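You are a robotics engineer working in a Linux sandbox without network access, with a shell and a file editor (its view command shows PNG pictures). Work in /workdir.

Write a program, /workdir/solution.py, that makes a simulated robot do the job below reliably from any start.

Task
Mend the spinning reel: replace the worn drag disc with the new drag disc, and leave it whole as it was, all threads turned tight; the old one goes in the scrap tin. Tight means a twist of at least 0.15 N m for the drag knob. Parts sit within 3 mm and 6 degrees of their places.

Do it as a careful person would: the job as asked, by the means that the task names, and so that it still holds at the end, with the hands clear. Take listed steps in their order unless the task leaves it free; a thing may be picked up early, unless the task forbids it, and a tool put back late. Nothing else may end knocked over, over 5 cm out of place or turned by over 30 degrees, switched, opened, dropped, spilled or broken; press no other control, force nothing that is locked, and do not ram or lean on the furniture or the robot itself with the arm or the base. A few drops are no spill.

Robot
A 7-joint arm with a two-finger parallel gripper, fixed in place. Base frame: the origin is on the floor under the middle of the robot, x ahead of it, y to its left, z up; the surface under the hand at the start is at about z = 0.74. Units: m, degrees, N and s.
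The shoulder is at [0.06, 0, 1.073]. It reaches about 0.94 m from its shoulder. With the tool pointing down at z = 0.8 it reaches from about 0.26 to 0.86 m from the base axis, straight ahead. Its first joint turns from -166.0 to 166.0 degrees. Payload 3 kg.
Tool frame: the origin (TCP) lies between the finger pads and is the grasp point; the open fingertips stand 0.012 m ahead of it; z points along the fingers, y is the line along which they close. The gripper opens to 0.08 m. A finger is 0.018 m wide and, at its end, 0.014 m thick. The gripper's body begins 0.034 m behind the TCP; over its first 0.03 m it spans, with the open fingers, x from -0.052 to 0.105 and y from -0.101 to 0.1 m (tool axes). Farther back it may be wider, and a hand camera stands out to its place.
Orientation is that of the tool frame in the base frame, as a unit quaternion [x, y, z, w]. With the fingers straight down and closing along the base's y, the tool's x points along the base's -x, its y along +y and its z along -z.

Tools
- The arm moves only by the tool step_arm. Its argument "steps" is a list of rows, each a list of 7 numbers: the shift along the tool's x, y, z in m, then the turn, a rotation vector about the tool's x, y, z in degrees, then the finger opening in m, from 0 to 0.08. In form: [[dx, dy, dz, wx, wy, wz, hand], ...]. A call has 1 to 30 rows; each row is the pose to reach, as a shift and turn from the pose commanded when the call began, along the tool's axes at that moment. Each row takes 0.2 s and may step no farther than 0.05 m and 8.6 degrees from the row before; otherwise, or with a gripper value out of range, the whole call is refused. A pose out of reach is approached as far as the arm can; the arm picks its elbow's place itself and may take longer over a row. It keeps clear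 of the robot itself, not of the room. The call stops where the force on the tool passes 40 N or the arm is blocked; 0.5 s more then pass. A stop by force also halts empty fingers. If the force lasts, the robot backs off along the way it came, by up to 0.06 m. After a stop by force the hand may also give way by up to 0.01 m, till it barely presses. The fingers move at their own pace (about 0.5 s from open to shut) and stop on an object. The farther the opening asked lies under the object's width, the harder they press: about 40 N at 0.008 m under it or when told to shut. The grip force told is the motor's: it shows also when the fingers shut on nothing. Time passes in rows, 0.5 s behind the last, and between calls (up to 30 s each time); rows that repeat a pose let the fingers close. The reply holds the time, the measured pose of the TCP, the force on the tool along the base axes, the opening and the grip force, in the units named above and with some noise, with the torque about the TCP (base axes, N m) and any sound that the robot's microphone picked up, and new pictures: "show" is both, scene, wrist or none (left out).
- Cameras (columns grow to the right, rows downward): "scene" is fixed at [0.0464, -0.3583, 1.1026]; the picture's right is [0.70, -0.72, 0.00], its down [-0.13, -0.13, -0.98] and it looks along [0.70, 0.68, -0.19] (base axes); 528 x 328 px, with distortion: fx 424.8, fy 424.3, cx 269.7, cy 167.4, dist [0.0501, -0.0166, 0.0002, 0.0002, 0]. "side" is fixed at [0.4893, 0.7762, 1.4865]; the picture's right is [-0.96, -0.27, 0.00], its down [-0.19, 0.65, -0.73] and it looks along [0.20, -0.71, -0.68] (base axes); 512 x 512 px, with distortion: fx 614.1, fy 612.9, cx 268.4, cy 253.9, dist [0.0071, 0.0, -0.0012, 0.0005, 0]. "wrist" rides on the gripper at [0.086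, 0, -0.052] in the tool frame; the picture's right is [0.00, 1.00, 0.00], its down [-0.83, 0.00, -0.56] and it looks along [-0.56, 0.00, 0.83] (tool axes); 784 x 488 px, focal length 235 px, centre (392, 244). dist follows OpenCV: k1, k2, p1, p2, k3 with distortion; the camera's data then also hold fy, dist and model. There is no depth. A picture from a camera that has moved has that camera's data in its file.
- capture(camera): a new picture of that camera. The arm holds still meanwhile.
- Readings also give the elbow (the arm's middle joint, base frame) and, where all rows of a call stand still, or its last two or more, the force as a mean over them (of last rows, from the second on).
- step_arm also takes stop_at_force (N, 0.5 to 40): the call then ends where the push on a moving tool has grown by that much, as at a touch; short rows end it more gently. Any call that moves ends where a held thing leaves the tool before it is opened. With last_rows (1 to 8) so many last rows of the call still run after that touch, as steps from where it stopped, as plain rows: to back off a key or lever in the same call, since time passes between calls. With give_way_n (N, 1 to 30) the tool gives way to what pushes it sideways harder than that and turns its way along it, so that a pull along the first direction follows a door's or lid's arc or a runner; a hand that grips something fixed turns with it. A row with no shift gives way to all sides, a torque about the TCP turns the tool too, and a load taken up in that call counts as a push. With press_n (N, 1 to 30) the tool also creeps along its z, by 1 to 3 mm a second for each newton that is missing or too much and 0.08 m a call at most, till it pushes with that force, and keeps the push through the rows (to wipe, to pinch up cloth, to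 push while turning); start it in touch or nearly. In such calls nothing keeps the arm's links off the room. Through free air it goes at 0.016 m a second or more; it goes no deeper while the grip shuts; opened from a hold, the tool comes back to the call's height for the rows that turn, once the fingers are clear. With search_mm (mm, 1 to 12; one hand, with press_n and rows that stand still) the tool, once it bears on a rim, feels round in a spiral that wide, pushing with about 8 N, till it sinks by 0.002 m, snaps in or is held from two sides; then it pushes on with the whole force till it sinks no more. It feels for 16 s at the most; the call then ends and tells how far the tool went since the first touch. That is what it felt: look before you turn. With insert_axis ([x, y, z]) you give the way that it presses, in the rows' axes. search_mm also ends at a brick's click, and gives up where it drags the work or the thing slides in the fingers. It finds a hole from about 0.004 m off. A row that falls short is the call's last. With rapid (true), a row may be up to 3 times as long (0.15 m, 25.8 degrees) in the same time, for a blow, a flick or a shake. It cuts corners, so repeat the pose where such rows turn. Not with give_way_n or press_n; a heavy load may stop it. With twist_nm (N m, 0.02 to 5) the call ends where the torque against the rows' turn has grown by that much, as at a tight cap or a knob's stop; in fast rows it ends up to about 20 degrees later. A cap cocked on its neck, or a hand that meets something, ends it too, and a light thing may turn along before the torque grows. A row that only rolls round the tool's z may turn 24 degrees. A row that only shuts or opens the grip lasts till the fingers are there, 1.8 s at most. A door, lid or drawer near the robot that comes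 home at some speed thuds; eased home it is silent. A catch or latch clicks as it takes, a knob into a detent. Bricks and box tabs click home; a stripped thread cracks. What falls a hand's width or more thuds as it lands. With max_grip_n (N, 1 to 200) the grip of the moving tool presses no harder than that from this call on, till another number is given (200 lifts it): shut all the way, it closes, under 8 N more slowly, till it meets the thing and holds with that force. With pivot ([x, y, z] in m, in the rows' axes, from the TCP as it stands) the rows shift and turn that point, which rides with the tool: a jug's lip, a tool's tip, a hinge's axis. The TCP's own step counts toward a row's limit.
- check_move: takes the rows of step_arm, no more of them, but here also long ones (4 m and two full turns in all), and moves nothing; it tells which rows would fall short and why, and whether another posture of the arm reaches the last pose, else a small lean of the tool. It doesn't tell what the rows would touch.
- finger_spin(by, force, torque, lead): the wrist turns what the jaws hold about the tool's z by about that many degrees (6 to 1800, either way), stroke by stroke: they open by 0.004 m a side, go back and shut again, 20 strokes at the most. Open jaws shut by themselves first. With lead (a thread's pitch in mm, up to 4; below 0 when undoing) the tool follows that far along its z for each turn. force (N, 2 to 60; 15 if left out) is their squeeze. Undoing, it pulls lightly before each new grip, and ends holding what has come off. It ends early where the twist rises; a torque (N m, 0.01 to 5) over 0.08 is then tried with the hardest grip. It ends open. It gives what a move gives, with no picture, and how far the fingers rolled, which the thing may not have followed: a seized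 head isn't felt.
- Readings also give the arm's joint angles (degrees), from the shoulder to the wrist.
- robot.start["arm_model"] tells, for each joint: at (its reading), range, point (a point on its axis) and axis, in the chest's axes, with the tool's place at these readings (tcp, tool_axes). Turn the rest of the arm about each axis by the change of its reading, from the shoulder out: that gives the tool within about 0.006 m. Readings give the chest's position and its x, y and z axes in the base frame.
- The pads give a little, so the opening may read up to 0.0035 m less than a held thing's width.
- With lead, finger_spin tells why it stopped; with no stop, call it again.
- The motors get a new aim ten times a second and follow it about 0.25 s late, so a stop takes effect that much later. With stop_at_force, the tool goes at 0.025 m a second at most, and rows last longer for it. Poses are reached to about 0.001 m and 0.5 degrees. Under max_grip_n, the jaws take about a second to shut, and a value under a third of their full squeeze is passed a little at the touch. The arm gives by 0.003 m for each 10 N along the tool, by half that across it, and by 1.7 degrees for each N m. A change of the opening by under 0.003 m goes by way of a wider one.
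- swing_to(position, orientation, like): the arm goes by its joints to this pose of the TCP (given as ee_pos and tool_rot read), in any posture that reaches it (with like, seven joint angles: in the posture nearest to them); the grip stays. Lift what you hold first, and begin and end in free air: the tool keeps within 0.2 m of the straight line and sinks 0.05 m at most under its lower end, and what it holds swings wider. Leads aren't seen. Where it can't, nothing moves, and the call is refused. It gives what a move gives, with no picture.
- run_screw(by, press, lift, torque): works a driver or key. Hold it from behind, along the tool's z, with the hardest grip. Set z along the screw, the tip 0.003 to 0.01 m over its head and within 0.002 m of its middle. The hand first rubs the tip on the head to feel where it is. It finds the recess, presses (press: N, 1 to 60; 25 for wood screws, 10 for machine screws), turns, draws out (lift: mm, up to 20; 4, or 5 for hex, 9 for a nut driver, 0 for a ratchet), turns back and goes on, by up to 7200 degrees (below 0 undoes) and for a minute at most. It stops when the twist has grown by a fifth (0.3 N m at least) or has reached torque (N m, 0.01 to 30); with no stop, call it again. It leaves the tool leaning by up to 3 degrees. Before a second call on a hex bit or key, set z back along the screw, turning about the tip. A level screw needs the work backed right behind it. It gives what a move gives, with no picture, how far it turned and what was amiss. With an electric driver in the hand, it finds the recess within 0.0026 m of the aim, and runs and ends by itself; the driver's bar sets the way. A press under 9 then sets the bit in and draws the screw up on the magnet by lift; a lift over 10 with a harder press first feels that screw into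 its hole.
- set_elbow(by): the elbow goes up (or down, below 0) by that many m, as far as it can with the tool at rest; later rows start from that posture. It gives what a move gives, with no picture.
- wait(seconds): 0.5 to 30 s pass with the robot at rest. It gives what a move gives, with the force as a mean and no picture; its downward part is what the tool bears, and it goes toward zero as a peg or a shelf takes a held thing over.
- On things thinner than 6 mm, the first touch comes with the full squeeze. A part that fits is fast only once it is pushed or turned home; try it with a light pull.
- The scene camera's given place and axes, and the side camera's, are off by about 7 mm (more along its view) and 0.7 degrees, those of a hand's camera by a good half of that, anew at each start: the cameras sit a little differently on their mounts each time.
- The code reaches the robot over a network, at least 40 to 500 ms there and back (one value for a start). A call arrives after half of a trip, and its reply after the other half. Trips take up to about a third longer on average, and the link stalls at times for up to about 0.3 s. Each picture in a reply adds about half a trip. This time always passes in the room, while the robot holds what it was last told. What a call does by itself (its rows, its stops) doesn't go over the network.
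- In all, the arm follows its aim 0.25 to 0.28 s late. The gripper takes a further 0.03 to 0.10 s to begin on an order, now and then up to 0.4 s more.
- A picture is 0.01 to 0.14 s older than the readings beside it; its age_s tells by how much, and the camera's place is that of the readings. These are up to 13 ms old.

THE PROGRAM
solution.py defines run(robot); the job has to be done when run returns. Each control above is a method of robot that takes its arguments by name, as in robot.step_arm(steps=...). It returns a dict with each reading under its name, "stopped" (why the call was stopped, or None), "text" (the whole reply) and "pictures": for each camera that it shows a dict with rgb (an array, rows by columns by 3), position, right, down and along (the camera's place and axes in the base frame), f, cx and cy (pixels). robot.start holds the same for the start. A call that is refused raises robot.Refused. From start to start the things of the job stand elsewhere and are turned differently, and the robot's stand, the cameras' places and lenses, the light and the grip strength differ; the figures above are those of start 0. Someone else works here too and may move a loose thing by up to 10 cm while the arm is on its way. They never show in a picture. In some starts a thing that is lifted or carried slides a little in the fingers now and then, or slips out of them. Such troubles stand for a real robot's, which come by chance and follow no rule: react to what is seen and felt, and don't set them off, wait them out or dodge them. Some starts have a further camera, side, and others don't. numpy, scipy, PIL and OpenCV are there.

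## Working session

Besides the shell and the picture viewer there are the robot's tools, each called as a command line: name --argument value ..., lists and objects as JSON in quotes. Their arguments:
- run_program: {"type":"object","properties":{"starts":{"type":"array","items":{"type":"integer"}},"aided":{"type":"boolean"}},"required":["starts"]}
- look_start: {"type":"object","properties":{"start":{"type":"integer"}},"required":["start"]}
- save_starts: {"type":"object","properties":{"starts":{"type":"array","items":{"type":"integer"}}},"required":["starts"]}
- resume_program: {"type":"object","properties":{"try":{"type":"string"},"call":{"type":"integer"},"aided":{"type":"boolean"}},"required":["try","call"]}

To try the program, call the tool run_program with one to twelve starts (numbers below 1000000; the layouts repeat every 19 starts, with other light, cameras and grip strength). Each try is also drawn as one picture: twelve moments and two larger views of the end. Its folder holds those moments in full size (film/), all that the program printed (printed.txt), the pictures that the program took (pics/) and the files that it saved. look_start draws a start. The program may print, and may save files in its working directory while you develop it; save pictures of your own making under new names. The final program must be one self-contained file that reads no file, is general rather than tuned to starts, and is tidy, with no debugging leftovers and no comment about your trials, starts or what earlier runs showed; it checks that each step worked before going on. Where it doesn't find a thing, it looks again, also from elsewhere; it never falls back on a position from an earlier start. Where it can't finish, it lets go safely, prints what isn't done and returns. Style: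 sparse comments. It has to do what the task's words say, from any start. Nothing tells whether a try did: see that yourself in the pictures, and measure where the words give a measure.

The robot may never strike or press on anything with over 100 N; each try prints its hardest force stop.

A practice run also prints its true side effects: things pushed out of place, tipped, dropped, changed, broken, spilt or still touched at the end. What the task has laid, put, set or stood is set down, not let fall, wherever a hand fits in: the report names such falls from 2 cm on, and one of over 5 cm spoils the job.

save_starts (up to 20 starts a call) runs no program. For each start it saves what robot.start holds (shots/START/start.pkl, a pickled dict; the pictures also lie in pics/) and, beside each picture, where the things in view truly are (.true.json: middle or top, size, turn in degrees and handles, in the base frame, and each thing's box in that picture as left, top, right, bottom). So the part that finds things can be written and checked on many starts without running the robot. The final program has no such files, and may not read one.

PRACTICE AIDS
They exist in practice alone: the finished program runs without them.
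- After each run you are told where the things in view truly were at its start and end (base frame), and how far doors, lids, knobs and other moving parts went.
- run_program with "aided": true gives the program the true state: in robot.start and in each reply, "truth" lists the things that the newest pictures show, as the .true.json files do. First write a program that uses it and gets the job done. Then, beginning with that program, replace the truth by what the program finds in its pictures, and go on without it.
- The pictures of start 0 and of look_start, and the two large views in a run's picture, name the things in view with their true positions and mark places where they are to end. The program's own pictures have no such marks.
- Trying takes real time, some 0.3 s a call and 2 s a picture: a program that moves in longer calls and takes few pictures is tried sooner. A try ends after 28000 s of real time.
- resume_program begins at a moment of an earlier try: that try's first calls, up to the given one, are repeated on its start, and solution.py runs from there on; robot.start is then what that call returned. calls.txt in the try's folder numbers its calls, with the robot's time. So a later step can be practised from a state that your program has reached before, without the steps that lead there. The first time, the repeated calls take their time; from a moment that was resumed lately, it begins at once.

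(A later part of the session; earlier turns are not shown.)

```bash
cd /workdir/dev; cat p5_room.py p6_job.py
```

```text
@dataclass
class Block:
    """A box, grown sideways by radius."""
    pose: Pose
    half: np.ndarray
    radius: float

    def distance(self, points):
        q = np.abs(self.pose.local(points)) - self.half
        side = np.linalg.norm(np.maximum(q[..., :2], 0), axis=-1) + np.minimum(q[..., :2].max(-1), 0) - self.radius
        return np.hypot(np.maximum(side, 0), np.maximum(q[..., 2], 0)) + np.minimum(np.maximum(side, q[..., 2]), 0)

    def outline(self, view):
        corners = box(*np.c_[-self.half, self.half])
        return hull(view.project(self.pose(np.vstack([c + ring(self.radius, 0, 12) for c in corners]))))[1]


def block(frame, x, y, z, radius=0.0):
    low, high = np.array([x, y, z], float).T
    return Block(Pose(frame((low + high) / 2), frame.R), (high - low) / 2, radius)


def nearest(blocks, points):
    return min(float(b.distance(points).min()) for b in blocks)


def skin(x, y, z, spacing):
    points = box(*[np.linspace(a, b, int(np.ceil((b - a) / spacing)) + 1) for a, b in (x, y, z)])
    return points[((points == points.min(0)) | (points == points.max(0))).any(1)]


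GRIPPER_BODY = np.vstack([skin((-0.052, 0.04), (-0.101, 0.101), (-0.1, -0.034), 0.013),
                          skin((0.05, 0.105), (-0.025, 0.025), (-0.085, -0.034), 0.013)]
                         + [ring(0.055, z, 16) for z in np.arange(-0.27, -0.1, 0.02)])
WRIST = np.vstack([ring(0.056, z, 16) for z in np.arange(-0.05, 0.131, 0.02)])


def gripper_points(opening):
    finger = np.vstack([skin((-0.009, 0.009), (0, 0.014), (-0.008, 0.012), 0.005),
                        box([-0.0105, 0, 0.0105], [0.02], [-0.016]), box([-0.0105, 0, 0.0105], [0.025], [-0.026])])
    finger[:, 1] += opening / 2
    return np.vstack([finger, finger * [1, -1, 1], GRIPPER_BODY])


@dataclass
class Part:
    """A loose part: tint is its colour against the mat's, seat its middle's height over the spool."""
    name: str
    model: object
    tint: tuple
    seat: float
    pose: Pose = None

    @property
    def points(self):
        return np.vstack(self.model.solids)

    @property
    def upright(self):
        return tilt_of(self.pose.R[:, 2]) < 7


@dataclass
class Grasp:
    """A tool pose and opening, the tool's axes for setting the part down, and whether it is fit for mounting."""
    tool: Pose
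    opening: float
    width: float
    release: np.ndarray
    straight: bool

    @property
    def hover(self):
        return Pose(self.tool.p - HOVER * self.tool.R[:, 2], self.tool.R)


class Room:
    """What stands round the reel, for keeping the hand clear of it."""

    def __init__(self, shoulder, mat, spool, parts):
        self.shoulder, self.mat, self.spool, self.parts = shoulder, mat, spool, parts
        self.tin = None

    @property
    def heading(self):
        return bearing(self.mat.R[:, 0])

    @property
    def travel_z(self):
        return self.spool.p[2] + 0.068

    def floors(self):
        blocks = [block(self.mat, (-2, 2), (-2, 2), (-0.1, -0.01)),
                  block(self.mat, *np.c_[-MAT_HALF, MAT_HALF], (-0.05, 0)),
                  block(self.spool, (-0.045, 0.095), (-0.055, 0.055), (-0.18, -0.132)),
                  block(self.spool, (-0.016, 0.016), (-0.016, 0.016), (-0.01, 0))]
        if self.tin:
            blocks.append(block(self.tin, (-TIN_HALF, TIN_HALF), (-TIN_HALF, TIN_HALF), (-0.04, 0.004)))
        return blocks

    def floor_z(self, points, margin=0.0):
        """The height of what lies under each point."""
        heights = [np.where((abs(b.pose.local(points)[..., :2]) < b.half[:2] + margin).all(-1), b.pose.p[2] + b.half[2], 0)
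                   for b in self.floors()]
        return np.max(heights, 0)

    def reel(self):
        """Body and spool, rotor and bail, shaft, crank, rod and foot."""
        return [block(self.spool, (0, 0), (0, 0), (-0.115, -0.003), 0.024),
                block(self.spool, (0, 0), (0, 0), (-0.062, -0.018), 0.04),
                block(self.spool, (0, 0), (0, 0), (0, SHAFT_RISE), 0.003),
                block(self.spool, (-0.044, 0.003), (0.012, 0.047), (-0.106, -0.088)),
                block(self.spool, (-0.049, -0.032), (0.045, 0.0725), (-0.11, -0.094)),
                block(self.spool, (0.07, 0.07), (0, 0), (-0.132, -0.018), 0.012),
                block(self.spool, (0, 0.07), (-0.008, 0.008), (-0.09, -0.04))]

    def leaflet(self):
        foot = Pose(self.mat(np.array([MAT_HALF[0], 0, -0.01])), self.mat.R @ turn([0, 1, 0], 35))
        return block(foot, (0.01, 0.1), (-0.26, 0.26), (0, 0.33))

    def obstacles(self, but=None):
        blocks = self.reel() + [self.leaflet(), block(self.mat, (-0.03, -0.03), (0.14, 0.14), (0, 0.007), 0.002)]
        for quarter in range(4 if self.tin else 0):
            wall = Pose(self.tin.p, self.tin.R @ turn(UP, 90 * quarter))
            blocks.append(block(wall, (TIN_HALF - 0.003, TIN_HALF), (-TIN_HALF, TIN_HALF), (0, TIN_HEIGHT)))
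        for part in self.parts:
            if part is not but and part.pose:
                half = part.model.height / 2
                blocks.append(block(part.pose, (0, 0), (0, 0), (-half, half), part.model.radius))
        return blocks

    def wrist(self, tool):
        """The middle of the wrist, with z along its bending axis."""
        down = tool.R[:, 2]
        left = unit(np.cross(tool.p - self.shoulder, down))
        ahead = np.cross(down, left)
        return Pose(tool.p - 0.207 * down - 0.088 * ahead, np.c_[down, -ahead, left])

    def swept(self, tools, points):
        return np.vstack([tool(points) for tool in tools] + [self.wrist(tool)(WRIST) for tool in tools])

    def clearance(self, tools, points, but=None):
        return nearest(self.obstacles(but) + self.floors(), self.swept(tools, points))

    def reachable(self, tool):
        return np.linalg.norm(self.wrist(tool).p - self.shoulder) < 0.708 and abs(wrist_angle(tool)) < 150

    def in_sight(self, eye, p):
        ray = p + np.linspace(0.1, 1, 40)[:, None] * (eye - p)
        return nearest(self.reel() + [self.leaflet()], ray) > 0.008

    def on_shaft(self, pose):
        return apart(pose.p, self.spool.p) < 0.008 and pose.p[2] > self.spool.p[2]

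    def in_tin(self, pose):
        q = self.tin.local(pose.p)
        return (np.abs(q[:2]) < TIN_HALF - 0.012).all() and q[2] < 0.02

    def in_the_way(self, pose):
        return pose.p[2] > self.mat.p[2] + 0.06 or apart(pose.p, self.tin.p) < 0.07

    def grips(self, part):
        """Ways to hold a part: the point under the TCP, the TCP's least rise over it, width, yaw, lean, straight."""
        pose, axis = part.pose, part.pose.R[:, 2]
        level = abs(axis[2]) > 0.98
        middle = pose.p - 0.006 * axis * (part.model is KNOB)
        if part.model is KNOB and part.upright:
            for yaw in bearing(pose.R[:, 0]) + np.array([0, 180]):
                yield pose.p, 0.011, RIDGE_WIDTH, yaw, 0, True
        if level and (part.model is DISC or part.upright):
            for yaw, lean in product(self.heading + np.arange(0, 360, 15), (0, 10, 18, 24, -15, -30, -42)):
                yield middle, 0.0075, 2 * part.model.radius, yaw, lean, part.model is DISC and part.upright and not lean
            return
        yaw = bearing(pose.R[:, 1] if level else axis)
        for yaw, lean in product((yaw, yaw + 180), range(*LEANS, 5)):
            yield middle, 0.003, 2 * part.model.radius, yaw, lean, False

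    def grasp(self, part):
        """The best way to take a part, or None."""
        obstacles, axis = self.obstacles(but=part), part.pose.R[:, 2]
        options = []
        for (middle, least, width, yaw, lean, straight), margin in product(self.grips(part), (0.016, 0.007)):
            slant = np.degrees(np.arctan2(axis @ turn(UP, yaw)[:, 0], axis[2]))
            righted = lean + (wrap(slant, 180) if part.model is DISC else slant)
            release = np.clip(righted, *LEANS)
            cost = (0.02 * (not straight) + 1e-4 * abs(lean) + 5e-4 * abs(righted - release)
                    + 1e-5 * abs(wrap(yaw - self.heading)) - 0.5 * margin)
            tool = Pose(middle + least * UP, pointing_down(yaw, lean))
            options.append((cost, Grasp(tool, width + margin, width, pointing_down(yaw, release), straight)))
        best, best_cost = None, np.inf
        for cost, grasp in sorted(options, key=lambda option: option[0]):
            if cost > best_cost:
                break
            points = grasp.tool(gripper_points(grasp.opening))
            rise = max((self.floor_z(points, 0.003) + 0.0012 - points[:, 2]).max(), 0)
            if rise > 0.006 or not self.reachable(grasp.tool):
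                continue
            grasp.tool.p = grasp.tool.p + rise * UP
            room = nearest(obstacles, self.swept([grasp.tool, grasp.hover], gripper_points(grasp.opening)))
            cost += 2 * rise + 5 * max(0.011 - room, 0)
            if room > 0.001 and cost < best_cost:
                best, best_cost = grasp, cost
        return best


class Worker:
    """Looks, travels, picks up and sets down."""

    def __init__(self, robot):
        self.robot, self.hand = robot, Hand(robot)
        self.mount = np.zeros(6)
        self.knob = Part("drag knob", KNOB, (0.5, -0.02, -1.0), 0.023)
        self.worn = Part("worn disc", DISC, (1.15, -0.12, -0.6), 0.006)
        self.new = Part("new disc", DISC, (0.5, 0.0, 0.5), 0.006)
        self.room = self.mat_tint = None
        self.load = self.held = self.grasp = None

    def look(self):
        picture = self.robot.capture(camera="wrist")["pictures"]["wrist"]
        return View(picture, self.mount, self.hand.pose, self.hand.gap)

    def look_from(self, tool):
        self.travel(tool)
        return self.look()

    def hand_points(self):
        points = gripper_points(max(self.hand.gap, self.hand.opening))
        return np.vstack([points, self.held(self.load.points[::3])]) if self.hand.holding else points

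    def route(self, goal):
        """Waypoints of the shortest way that keeps clear; at worst it leads over everything."""
        start, room, points = self.hand.aim, self.room, self.hand_points()
        needed = min(0.02, 0.9 * room.clearance([start], points), 0.9 * room.clearance([goal], points))

        def over(share, R):
            p = start.p + share * (goal.p - start.p)
            return Pose(at_height(p, max(p[2], room.travel_z)), R)

        def backed(tool):
            return tool.shifted(tool.R[:, 2] * max(room.travel_z - tool.p[2], 0) / tool.R[2, 2])

        descending = start.p[2] > goal.p[2]
        ways = [[]] + [[over(s, goal.R) if descending else over(1 - s, start.R)] for s in (0.3, 0.6, 1)]
        ways += [[over(0, start.R), over(1, goal.R)], [over(0, start.R), backed(goal)], [backed(start), over(1, goal.R)]]
        for way in ways:
            stops = [start, *way, goal]
            paths = [Path(a, b) for a, b in zip(stops, stops[1:])]
            if all(room.clearance(path.samples(), points) >= needed for path in paths):
                return stops[1:]
        return [backed(start), backed(goal), goal]

    def travel(self, goal):
        for stop in self.route(goal) if self.room else [goal]:
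            path = Path(self.hand.aim, stop)
            if (path.length > 0.001 or path.angle > 0.5) and self.hand.move(stop):
                raise Blocked

    def find_mat(self):
        start = self.robot.start
        views = (View(start["pictures"][name]) for name in ("wrist", "scene", "side") if name in start["pictures"])
        sweep = (self.look_from(Pose(turn(UP, a) @ [0.45, 0, 1.15], pointing_down(a))) for a in (0, 45, -45, 90, -90))
        for view in chain(views, sweep):
            mat = find_mat(view)
            if mat:
                yield mat

    def survey(self):
        """Finds the mat and the reel and learns how the hand camera sits."""
        for rough in self.find_mat():
            heading, ahead = bearing(rough.R[:, 0]), rough.R[:, 0]
            self.mount[:] = 0
            views = [self.look_from(Pose(rough.p - 0.075 * ahead + 0.3 * UP, pointing_down(heading)))]
            mat = find_mat(views[0])
            spool = mat and find_spool(views[0], mat)
            if not spool:
                continue
            for back, up, yaw, lean in ((0.02, 0.06, 0, 25), (0, 0.07, 80, 0), (0, 0.07, -80, 0), (0, 0.07, 0, 0)):
                views.append(self.look_from(Pose(spool.p - back * ahead + up * UP, pointing_down(heading + yaw, lean))))
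            mat, spool, share = calibrate(views, mat, spool)
            if share > 0.6:
                shoulder = np.add(self.robot.start["chest position"], self.robot.start["arm_model"]["point"][1])
                self.room = Room(shoulder, mat, Pose(spool.p, mat.R), [self.knob, self.worn, self.new])
                self.mat_tint = tint_within(views[0], mat, box(*np.c_[-MAT_HALF, MAT_HALF], [0]))
                self.room.tin = find_tin(views[0], mat)
                return views
        raise Failed("the reel was not found")

    def overviews(self):
        """Pictures of the whole place, from one side after the other."""
        for ahead, left, yaw in ((-0.08, 0, 0), (-0.06, 0.12, -50), (-0.06, -0.12, 50), (-0.25, 0, 0),
                                 (0, 0.1, -100), (0, -0.1, 100), (-0.18, 0.25, 0), (-0.18, -0.25, 0)):
            tool = Pose(self.room.mat(np.array([ahead, left, 0.28])), pointing_down(self.room.heading + yaw))
            if self.room.reachable(tool):
                yield self.look_from(tool)

    def locate_spool(self, view):
        spool, share = fit(SPOOL, [view], self.room.spool, (0.002, 0.002, 1e-5, 1e-5, 1e-5, 1e-5))
        if share < 0.5:
            views = self.overviews()
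            guesses = (find_spool(view, self.room.mat) for view in views)
            spool = next((guess for guess in guesses if guess), None)
            if not spool:
                raise Failed("the reel was lost from sight")
            views = [self.look_from(Pose(spool.p + 0.07 * UP, pointing_down(self.room.heading + a))) for a in (50, 0)]
            spool, _ = fit(SPOOL, views, spool, (0.004, 0.004, 1e-5, 1e-5, 1e-5, 1e-5), (8, 5, 3, 2))
        for part in self.room.parts:
            if part.pose and self.room.on_shaft(part.pose):
                part.pose = part.pose.shifted(spool.p - self.room.spool.p)
        self.room.spool = spool
        return share >= 0.5

    def locate_tin(self):
        for view in self.overviews():
            tin = find_tin(view, self.room.mat)
            if tin:
                self.room.tin = tin
                return
        raise Failed("the scrap tin was not found")

    def likeness(self, part, tint):
        off = (tint - self.mat_tint - part.tint) / [0.3, 0.12, 0.8]
        return np.exp(-0.5 * (off ** 2).sum(-1))

    def viewpoints(self, p):
        """Two tool poses that see a place well, from different sides."""
        room, points, options = self.room, self.hand_points(), []
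        for yaw in room.heading + np.arange(-90, 181, 30):
            for height in (p[2] + 0.08, p[2] + 0.13, room.travel_z):
                tool = Pose(at_height(p, height) - 0.02 * turn(UP, yaw)[:, 0], pointing_down(yaw))
                if not room.reachable(tool):
                    tool = Pose(tool.p - 0.07 * unit(p * FLAT), tool.R)
                if room.reachable(tool) and room.clearance([tool], points) > 0.02:
                    if room.in_sight(tool(CAMERA), p):
                        options.append((height + 1e-4 * abs(wrap(yaw - room.heading)), yaw, tool))
                    break
        pairs = [(a[0] + b[0] + 5e-4 * abs(abs(a[1] - b[1]) - 60), a[2], b[2]) for a, b in combinations(options, 2)]
        return min(pairs, key=lambda pair: pair[0])[1:] if pairs else []

    def recognise(self, part, views, p):
        """The part's pose if it lies near p, from pictures taken from different sides."""
        model, fits = part.model, []
        for _, pose in search(model, views, p, model.rests, [0.016, 0.016, 0.011])[:5]:
            pose = search(model, views, pose.p, [pose.R], [0.004] * 3)[0][1]
            fits.append(fit(model, views, pose, [0.002] * 3 + [0.15] * 3))
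        pose, share = max(fits, key=lambda f: f[1])
        tint = np.mean([tint_within(view, pose, part.points) for view in views], 0)
        rivals = [other for other in self.room.parts if other is not part and other.model is model]
        if share < 0.4 or self.likeness(part, tint) < max([0.1] + [self.likeness(other, tint) for other in rivals]):
            return None
        return self.rested(part, pose)

    def rested(self, part, pose):
        """Stands a nearly upright part exactly on what lies under it."""
        R = pose.R @ np.diag([1, -1, -1]) if part.model is DISC and pose.R[2, 2] < 0 else pose.R
        z = self.room.floor_z(pose.p) + part.model.height / 2
        if self.room.on_shaft(pose):
            z = self.room.spool.p[2] + part.seat
        if tilt_of(R[:, 2]) < 7 and abs(pose.p[2] - z) < 0.002:
            return Pose(at_height(pose.p, z), turn(UP, bearing(R[:, 0])))
        return Pose(pose.p, R)

    def leads(self, part, last):
        """Places where the part may be, the likeliest first."""
        room = self.room
        if last:
            yield last.p
        tried = []
        for view in self.overviews():
            hidden = [b.outline(view) for b in room.reel() + [room.leaflet()]]
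            spots = find_spots(view, lambda tint: self.likeness(part, tint), room.mat.p + 0.003 * UP, hidden)
            others = [other.pose.p for other in room.parts if other.pose]
            fresh = [p for _, p in spots if all(apart(p, q) > 0.015 for q in tried + others)]
            for p in fresh[:2]:
                tried.append(p)
                yield p
            if all(apart(room.spool.p, q) > 0.001 for q in tried):
                tried.append(room.spool.p)
                yield room.spool.p + (part.seat + 0.006) * UP

    def locate(self, part):
        last, part.pose = part.pose, None
        for p in chain(self.leads(part, last), self.leads(part, None)):
            views = [self.look_from(tool) for tool in self.viewpoints(p)]
            part.pose = self.recognise(part, views, p) if views else None
            if part.pose:
                return
        raise Failed(f"the {part.name} was not found")

    def still_there(self, part):
        """Looks again from close by and corrects the part's place."""
        view = self.look()
        pose = search(part.model, [view], part.pose.p, [part.pose.R], [0.004, 0.004, 0])[0][1]
        lean = 1e-5 if part.upright else 0.05
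        pose, share = fit(part.model, [view], pose, (0.002, 0.002, 0.0002, lean, lean, 0.1))
        if share > 0.33:
            part.pose = pose
        return share > 0.33

    def take(self, part, grasp):
        """Goes to a located part and shuts the fingers on it; tells whether that worked."""
        hand, planned = self.hand, part.pose
        hand.opening = grasp.opening
        self.travel(grasp.hover)
        for stage in range(3):
            if not self.still_there(part):
                break
            twist = wrap(bearing(part.pose.R[:, 0]) - bearing(planned.R[:, 0]), 180) * (grasp.width == RIDGE_WIDTH)
            goal = Pose(grasp.tool.p + (part.pose.p - planned.p) * FLAT, turn(UP, twist) @ grasp.tool.R)
            if stage and apart(goal.p, hand.pose.p) < 0.0006 * stage:
                self.load, self.held = part, hand.pose.relative(part.pose)
                self.held.p[1] = 0
                if hand.grip(grasp.width):
                    part.pose = None
                    return True
                hand.open(grasp.opening)
                break
            if hand.move(goal, 0.003, stop_at_force=4):
                break
        hand.move(grasp.hover, 0.01)
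        return False

    def measure_held(self, view):
        """Updates where the load sits in the fingers; it slides mostly along them."""
        tool, model = view.tool, self.load.model
        pose = tool @ self.held
        slides = [fit(model, [view], pose.shifted(d * tool.R[:, 2]), (0.0004, 0.0003, 0.002, 0.01, 0.02, 0.02),
                      (3, 2, 2), tool.R) for d in (0, 0.003, 0.006)]
        pose, share = max(slides, key=lambda f: f[1])
        if share > 0.3:
            self.held = tool.relative(pose)
        return share > 0.3

    def pick(self, part):
        """Ends with the part upright in a hand that points straight down."""
        hand = self.hand
        for _ in range(10):
            if hand.holding:
                if self.grasp.straight:
                    return
                self.set_down(self.grasp.release)
            self.locate(part)
            grasp = self.grasp = self.room.grasp(part)
            if not grasp:
                raise Failed(f"the {part.name} lies where the fingers cannot take it")
            on_shaft = self.room.on_shaft(part.pose)
            if not self.take(part, grasp):
                continue
            if on_shaft:
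                hand.rise(0.027, 0.002, stop_at_force=5)
            else:
                hand.move(hand.aim.shifted(grasp.hover.p - grasp.tool.p), 0.01)
        raise Failed(f"the {part.name} could not be picked up")

    def resting_pose(self, p, R):
        """The tool pose at which the load, with its middle over p, touches what lies there."""
        tool = Pose(p - R @ self.held.p, R)
        return tool.shifted((self.room.floor_z(p) - (tool @ self.held)(self.load.points)[:, 2].min()) * UP)

    def lower_and_release(self, rest, opening):
        """Feels the load down from over its place and lets go; tells whether it got that far."""
        hand = self.hand
        body = rest(gripper_points(opening))
        deepest = max((self.room.floor_z(body) + 0.001 - body[:, 2]).max(), -0.003)
        hand.move(rest.shifted(0.012 * UP), 0.004, stop_at_force=4)
        hand.move(rest.shifted(deepest * UP), 0.001, stop_at_force=2.5)
        arrived = hand.pose.p[2] < rest.p[2] + max(deepest, 0) + 0.007
        if arrived:
            self.load.pose = hand.pose @ self.held
            hand.open(opening)
        hand.move(hand.aim.shifted(-HOVER * hand.aim.R[:, 2]), 0.01)
        return arrived

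    def set_down(self, R):
        """Sets the load on a free place of the table in front of the mat."""
        room, options = self.room, []
        opening = self.hand.gap + 0.018
        points = gripper_points(opening + 0.02)
        others = [other.pose.p for other in room.parts if other.pose] + ([room.tin.p] if room.tin else [])
        for ahead, left, spin in product((-0.18, -0.22), np.arange(-0.15, 0.16, 0.05), range(0, 360, 45)):
            p = room.mat(np.array([ahead, left, 0]))
            rest = self.resting_pose(p, turn(UP, spin) @ R)
            if room.reachable(rest) and all(apart(p, q) > 0.09 for q in others):
                path = Path(self.hand.aim, rest)
                options.append((path.length + 5e-4 * path.angle, rest))
        tried = []
        for _, rest in sorted(options, key=lambda option: option[0]):
            over = rest.shifted(0.025 * UP)
            if any(apart(rest.p, q) < 0.06 for q in tried) or nearest(room.obstacles(), room.swept([rest], points)) < 0.02:
                continue
            self.travel(over)
            if self.lower_and_release(rest, opening):
                return
            tried.append(rest.p)
        raise Failed(f"there is no free place for the {self.load.name}")
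```

```bash
cd /workdir/dev; cat p7_mend.py dbg.py dbg2.py
```

```text
class Mender(Worker):
    """The steps of the job; each tells whether it worked and can be run again."""

    def __init__(self, robot):
        super().__init__(robot)
        self.ridge_yaw = 0.0
        self.thread_length = 0.0
        self.thread_left = 0.0

    def seat_of(self, part):
        return self.room.spool.p + part.seat * UP

    def over_reel(self, yaw=0.0):
        return Pose(at_height(self.room.spool.p, self.room.travel_z), pointing_down(self.room.heading + yaw))

    def views_of_reel(self):
        self.locate_spool(self.look_from(self.over_reel()))
        return [self.look_from(self.over_reel(yaw)) for yaw in (60, -10)]

    def see_mounted(self, part, views):
        """Finds a part on the shaft; tells whether it is there."""
        turns = attitudes([0], 10, 180) if part is self.knob else [np.eye(3)]
        pose = search(part.model, views, self.seat_of(part) + 0.003 * UP, turns, [0.001, 0.001, 0.006])[0][1]
        pose, share = fit(part.model, views, pose, (0.001, 0.001, 0.002, 1e-5, 1e-5, 0.1))
        if share > 0.4:
            part.pose = pose
        return share > 0.4

    def seated(self, part):
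        return (self.see_mounted(part, self.views_of_reel())
                and np.linalg.norm(part.pose.p - self.seat_of(part)) < 0.002)

    def look_round(self):
        views = self.survey()
        if not self.see_mounted(self.knob, views[1:]):
            return False
        self.ridge_yaw = bearing(self.knob.pose.R[:, 0])
        self.worn.pose = Pose(self.seat_of(self.worn), np.eye(3))
        if not self.room.tin:
            self.locate_tin()
        self.locate(self.new)
        return True

    def grip_ridge(self, least):
        """Grips the mounted knob, with the wrist's angle within half a turn above least."""
        hand = self.hand

        def grasp():
            knob = self.knob.pose
            tool = Pose(at_height(self.room.spool.p, knob.p[2] + 0.0115), pointing_down(bearing(knob.R[:, 0])))
            return tool if least <= wrist_angle(tool) < least + 180 else Pose(tool.p, turn(UP, 180) @ tool.R)

        hand.opening = 0.046
        if np.linalg.norm(grasp().p - hand.aim.p) < 0.008:
            back = wrist_angle(grasp()) - wrist_angle(hand.aim)
            if abs(back) > 10:
                hand.roll(back, 23)
            in_place = self.locate_spool(self.look())
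        else:
            view = self.look_from(grasp().shifted(0.03 * UP))
            in_place = self.locate_spool(view) and self.see_mounted(self.knob, [view])
        if not in_place or hand.move(grasp(), 0.003, stop_at_force=4):
            raise Blocked
        hand.settle(grasp())
        self.load, self.held = self.knob, hand.pose.relative(self.knob.pose)
        if not hand.grip(RIDGE_WIDTH):
            raise Blocked

    def turn_knob(self, degrees, rate, **options):
        """Returns how far the held knob went and why it stopped."""
        hand, before = self.hand, wrist_angle(self.hand.pose)
        stopped = hand.roll(degrees, rate, PITCH, **options)
        turned = wrist_angle(hand.pose) - before
        self.knob.pose = Pose(self.knob.pose.p + PITCH * turned / 360 * UP, turn(UP, yaw_of(hand.pose.R)))
        return abs(turned), stopped

    def knob_is_fast(self):
        """A light pull; a knob that comes along is left raised."""
        hand, start, height = self.hand, self.hand.aim, self.hand.pose.p[2]
        for step in (0.0013, 0.0008, 0.0008, 0.0008, 0.0008, 0.0008, 0.0008):
            if hand.pull(step) > 1.8:
                hand.move(start, 0.001, free=False)
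                return True
            if hand.pose.p[2] > height + 0.0035:
                break
        self.knob.pose = None
        return False

    def take_knob_off(self):
        hand = self.hand
        if not hand.holding:
            if not self.knob.pose:
                self.locate(self.knob)
            if not self.room.on_shaft(self.knob.pose):
                if self.room.in_the_way(self.knob.pose):
                    self.pick(self.knob)
                    self.set_down(hand.aim.R)
                return True
            self.unscrew()
            hand.rise(0.014, 0.003, stop_at_force=5)
        self.set_down(pointing_down(yaw_of(hand.aim.R)))
        return True

    def unscrew(self):
        hand = self.hand
        for _ in range(40):
            self.grip_ridge(-140)
            angle = wrist_angle(hand.aim)
            turned, _ = self.turn_knob(180 if angle < -70 else 90 - angle, 18 if self.thread_length else 6.5)
            if not self.knob_is_fast():
                return
            self.thread_length += turned
            hand.open(0.046)
        raise Failed("the drag knob does not come off")

    def scrap_worn_disc(self):
        room, worn = self.room, self.worn
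        self.pick(worn)
        points, options = gripper_points(0.036), []
        for quarter in range(4):
            rest = self.resting_pose(room.tin.p, pointing_down(bearing(room.tin.R[:, 0]) + 90 * quarter))
            for lean in (0, 15):
                leaning = self.resting_pose(room.tin.p, pointing_down(yaw_of(rest.R), lean))
                space = nearest(room.reel() + [room.leaflet()], room.swept([leaning], points))
                if room.reachable(leaning) and space > 0.004:
                    cost = lean * 1e-3 + 1e-5 * Path(self.hand.aim, leaning).angle - min(space, 0.025)
                    options.append((cost, leaning))
        if not options:
            raise Failed("the hand does not fit into the scrap tin")
        R = min(options, key=lambda option: option[0])[1].R
        view = self.look_from(self.resting_pose(room.tin.p, R).shifted(HOVER * UP))
        tin, share = fit(TIN, [view], room.tin, LEVEL_FIT, (8, 5, 3, 2))
        if share < 0.4:
            self.locate_tin()
            return False
        room.tin = tin
        self.measure_held(view)
        return (self.lower_and_release(self.resting_pose(tin.p, R), 0.036) and self.still_there(worn)
                and fit(TIN, [self.look()], tin, LEVEL_FIT)[1] > 0.4 and room.in_tin(worn.pose))

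    def aim_at_shaft(self, R):
        """Holds the load over the shaft and returns the tool pose that would seat it, or None."""
        room, part = self.room, self.load
        for _ in range(3):
            clear = SHAFT_RISE + 0.011 + part.model.height / 2
            view = self.look_from(Pose(room.spool.p + clear * UP - R @ self.held.p, R))
            if self.locate_spool(view) and self.measure_held(view):
                mouth = self.held(np.array([0, 0, -part.model.height / 2]))
                return Pose(self.seat_of(part) - part.model.height / 2 * UP - R @ mouth, R)
        self.set_down(R)
        return None

    def fit_new_disc(self):
        hand, new = self.hand, self.new
        self.pick(new)
        seat = self.aim_at_shaft(pointing_down(self.room.heading))
        if not seat:
            return False
        hand.move(seat.shifted((SHAFT_RISE + 0.003) * UP), 0.001, stop_at_force=3)
        hand.move(seat.shifted(-0.002 * UP), 0.001, stop_at_force=3)
        if hand.pose.p[2] > seat.p[2] + 0.012:
            hand.stay(5, press_n=6, search_mm=4)
        for _ in range(2):
            height = hand.pose.p[2] - seat.p[2]
            if 0.001 < height < 0.016:
                hand.rise(-height - 0.002, 0.001, stop_at_force=5)
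        if hand.pose.p[2] > seat.p[2] + 0.01:
            hand.rise(0.02, 0.002)
            return False
        new.pose = Pose(self.seat_of(new), np.eye(3))
        hand.open(0.044)
        hand.rise(0.03, 0.01)
        return self.seated(new)

    def start_knob(self):
        """Sets the knob on the shaft and turns it until its thread holds."""
        hand, knob = self.hand, self.knob
        self.pick(knob)
        tool = self.over_reel(self.ridge_yaw + 16 - self.room.heading)
        angle = wrist_angle(tool)
        R = turn(UP, np.clip(angle % 180, 40, 140) - angle) @ tool.R
        for offset in np.vstack([np.zeros((2, 3)), ring(0.0013, 0, 6), ring(0.0024, 0, 8)]):
            seat = self.aim_at_shaft(R)
            if not seat:
                return False
            hand.move(seat.shifted(offset + 0.011 * UP), 0.001, stop_at_force=2.5)
            hand.move(seat.shifted(offset + 0.002 * UP), 0.0005, stop_at_force=2.5)
            knob.pose = hand.pose @ self.held
            turned, _ = self.turn_knob(-179, 9, press_n=4)
            knob.pose = Pose(at_height(self.room.spool.p, (hand.pose @ self.held).p[2]), knob.pose.R)
            if self.knob_is_fast():
                self.thread_left = self.thread_length - turned
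                hand.open(0.046)
                return True
            hand.rise(0.008, 0.003)
        return False

    def tighten_knob(self):
        hand, stops = self.hand, 0
        for _ in range(40):
            quick = self.thread_left > 80
            self.grip_ridge(-40 if quick else -60)
            angle = wrist_angle(hand.aim)
            if quick:
                stroke = min(180 if angle > 70 else angle + 90, self.thread_left - 40)
                turned, stopped = self.turn_knob(-stroke, 18, twist_nm=0.4)
            else:
                turned, stopped = self.turn_knob(-70, 2.4, twist_nm=0.2 if stops else TIGHT)
            self.thread_left = 0 if stopped else self.thread_left - turned
            hand.open(0.046)
            if stops and stopped and turned < 12:
                hand.rise(0.03, 0.01)
                return self.seated(self.knob)
            stops = bool(stopped) and not quick
        raise Failed("the drag knob does not get tight")

    def recover(self):
        hand = self.hand
        hand.read(self.robot.wait(seconds=2))
        if not hand.holding or self.load.pose:
            hand.open(max(hand.gap + 0.008, 0.036))
        hand.move(hand.aim.shifted(-0.03 * hand.aim.R[:, 2]), 0.01, stop_at_force=6)

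    def persist(self, step, tries=8):
        for _ in range(tries):
            try:
                if step():
                    return
            except Slipped:
                self.load.pose = None
                self.recover()
            except Blocked:
                self.recover()
        raise Failed("it did not work in several tries")

    def withdraw(self):
        room = self.room
        if self.hand.holding:
            self.set_down(pointing_down(yaw_of(self.hand.aim.R)))
        if room:
            self.travel(Pose(room.mat(np.array([-0.2, 0, 0.33])), pointing_down(room.heading)))
        return True


def run(robot):
    mender = Mender(robot)
    steps = [("find the reel and its parts", mender.look_round),
             ("take the drag knob off", mender.take_knob_off),
             ("put the worn disc in the scrap tin", mender.scrap_worn_disc),
             ("fit the new disc", mender.fit_new_disc),
             ("put the drag knob back", mender.start_knob),
             ("turn the drag knob tight", mender.tighten_knob)]
    for index, (_, step) in enumerate(steps):
        try:
            mender.persist(step)
        except (Failed, robot.Refused) as reason:
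            print(f"Stopped: {reason}. Not done: {'; '.join(name for name, _ in steps[index:])}.")
            break
    else:
        print("The new disc is fitted, the drag knob is tight and the worn disc lies in the scrap tin.")
    try:
        mender.persist(mender.withdraw, tries=3)
    except (Failed, robot.Refused) as reason:
        print(f"The hand could not withdraw: {reason}.")


# ---- development only ----
import pickle, traceback, time as _time
np.set_printoptions(precision=1, suppress=True, linewidth=200)
_LOG = []; _ST = {}
def _say(*a): print('%5.0f' % _ST.get('t', 0), *a)
_read = Hand.read
def _r(self, reply):
    _read(self, reply); _ST['t'] = reply['time']; _ST['reply'] = reply
    if reply.get('stopped') and _ST.get('verbose', 1): _say('      stop:', reply['stopped'][:90], 'z %.4f' % self.pose.p[2], self.force, '%.2f' % self.torque[2])
Hand.read = _r
def _look(self):
    d = self.robot.capture(camera="wrist"); picture = d["pictures"]["wrist"]
    _ST['truth'] = {x['name']: x for x in d.get('truth') or []}
    _LOG.append(dict(tag=_ST.get('fn', ''), pic=picture, p=self.hand.pose.p, R=self.hand.pose.R, gap=self.hand.gap, truth=d.get('truth'), t=_ST.get('t'), mount=self.mount.copy()))
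    return View(picture, self.mount, self.hand.pose, self.hand.gap)
Worker.look = _look
_NAMES = {'drag knob': 'drag knob', 'worn disc': 'worn drag disc', 'new disc': 'new drag disc'}
def _desc(part, pose):
    t = _ST.get('truth', {}).get(_NAMES[part.name]); out = part.name[:4]
    if pose is not None: out += ' %s tilt %.0f' % (_ST['w'].room.spool.local(pose.p) * 1000, tilt_of(pose.R[:, 2]))
    if t: out += ' | true tilt %d ' % t['tilt'] + (str((pose.p - t['centre']) * 1000) if pose is not None else str(_ST['w'].room.spool.local(np.array(t['centre'])) * 1000))
    return out
_fit = fit
def fit(*a, **k):
    r = _fit(*a, **k); _ST.setdefault('shares', []).append(round(r[1], 2)); return r
def _wrap(cls, name, tell):
    f = getattr(cls, name)
    def g(self, *a, **k):
        old = _ST.get('fn'); _ST['fn'] = name; _ST['shares'] = []; n = len(_LOG)
        if isinstance(self, Worker): _ST['w'] = self
        try: r = f(self, *a, **k)
        except (Slipped, Blocked) as e:
            if not hasattr(e, 'told'): e.told = 1; _say('!!', type(e).__name__, 'in', name, _ST['w'].room.spool.local(_ST['w'].hand.pose.p) * 1000)
            raise
        finally: _ST['fn'] = old
        s = tell(self, r, *a)
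        if s is not None: _say(name, s, _ST['shares'][-5:] or '', '#%d' % (len(_LOG) - 1))
        return r
    setattr(cls, name, g)
_wrap(Worker, 'survey', lambda s, r: '%s h %.1f' % (s.room.spool.p * 1000, s.room.heading))
_wrap(Worker, 'recognise', lambda s, r, part, views, p: ('NO at %s ' % (s.room.spool.local(p) * 1000) if r is None else '') + _desc(part, r))
_wrap(Worker, 'still_there', lambda s, r, part: '%s %s' % (r, _desc(part, part.pose)))
_wrap(Worker, 'take', lambda s, r, part, g: '%s yaw %.0f lean %.0f gap %.4f held %s' % (r, wrap(yaw_of(g.tool.R) - s.room.heading), -np.degrees(np.arcsin(g.tool.R[2, 0])) , s.hand.gap, s.held.p * 1000 if r else ''))
_wrap(Worker, 'measure_held', lambda s, r, v: '%s %s %s' % (r, s.held.p * 1000, _desc(s.load, v.tool @ s.held)))
_wrap(Worker, 'locate_spool', lambda s, r, v: '%s %s' % (r, s.room.spool.p * 1000))
_wrap(Worker, 'locate_tin', lambda s, r: s.room.spool.local(s.room.tin.p) * 1000)
_wrap(Worker, 'lower_and_release', lambda s, r, rest, o: '%s %s' % (r, _desc(s.load, s.load.pose)))
_wrap(Worker, 'travel', lambda s, r, g: None)
_wrap(Worker, 'pick', lambda s, r, g: None)
_wrap(Mender, 'see_mounted', lambda s, r, part, v: '%s %s yaw %.0f' % (r, _desc(part, part.pose), wrap(bearing(part.pose.R[:, 0]) - s.ridge_yaw, 180) if part.pose else 0))
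_wrap(Mender, 'turn_knob', lambda s, r, *a: '%.0f of %.0f %s' % (r[0], a[0], r[1]) if r[1] or a[1] < 10 else None)
_wrap(Mender, 'knob_is_fast', lambda s, r: None if r and _ST.get('fn') == 'take_knob_off' else '%s length %.0f' % (r, s.thread_length))
for _n in ('take_knob_off', 'scrap_worn_disc', 'fit_new_disc', 'start_knob', 'tighten_knob'): _wrap(Mender, _n, lambda s, r: '== %s' % r)
_kf = Mender.knob_is_fast
def _k(self):
    _ST['verbose'] = self.thread_length < 200
    try: return _kf(self)
    finally: _ST['verbose'] = 1
Mender.knob_is_fast = _k
_run = run
def run(robot):
    t0 = _time.time()
    try: _run(robot)
    except Exception: print(traceback.format_exc())
    finally:
        w = _ST.get('w'); room = w and w.room
        pickle.dump(dict(log=_LOG, room=room and dict(mat=vars(room.mat), spool=vars(room.spool), tin=room.tin and vars(room.tin), tint=w.mat_tint)), open('log.pkl', 'wb'))
        print('real %.0f s cpu %.0f' % (_time.time() - t0, _time.process_time()))
_rr = Hand.run_rows
def _run_rows(self, rows, free=False, **o):
    r = _rr(self, rows, free, **o); w = _ST.get('w')
    if w and w.room and _ST.get('fn') in ('take_knob_off', 'turn_knob', 'knob_is_fast', 'tighten_knob'):
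        c = w.room.spool.p
        ex = ''
        if self.opening > 0 and len(rows) == 3 and not rows[-1].any():
            w.look(); t = _ST['truth'].get('reel spool'); k = _ST['truth'].get('drag knob'); ex = '\n                 TRUE %s %s knob %s %s' % (t['centre'], t['yaw'], k['centre'][2], k['yaw'])
        _say('   ', _ST['fn'][:6], len(rows), 'open' if self.opening else 'shut', 'M', (self.pose.p - c) * 1000, 'A', (self.aim.p - c) * 1000, 'w %.1f tilt %.1f' % (wrist_angle(self.pose), tilt_of(-self.pose.R[:, 2])), 'F', self.force, 'T %.2f %.2f %.2f' % tuple(self.torque), 'STOP' if r else '', ex)
    return r
Hand.run_rows = _run_rows
```

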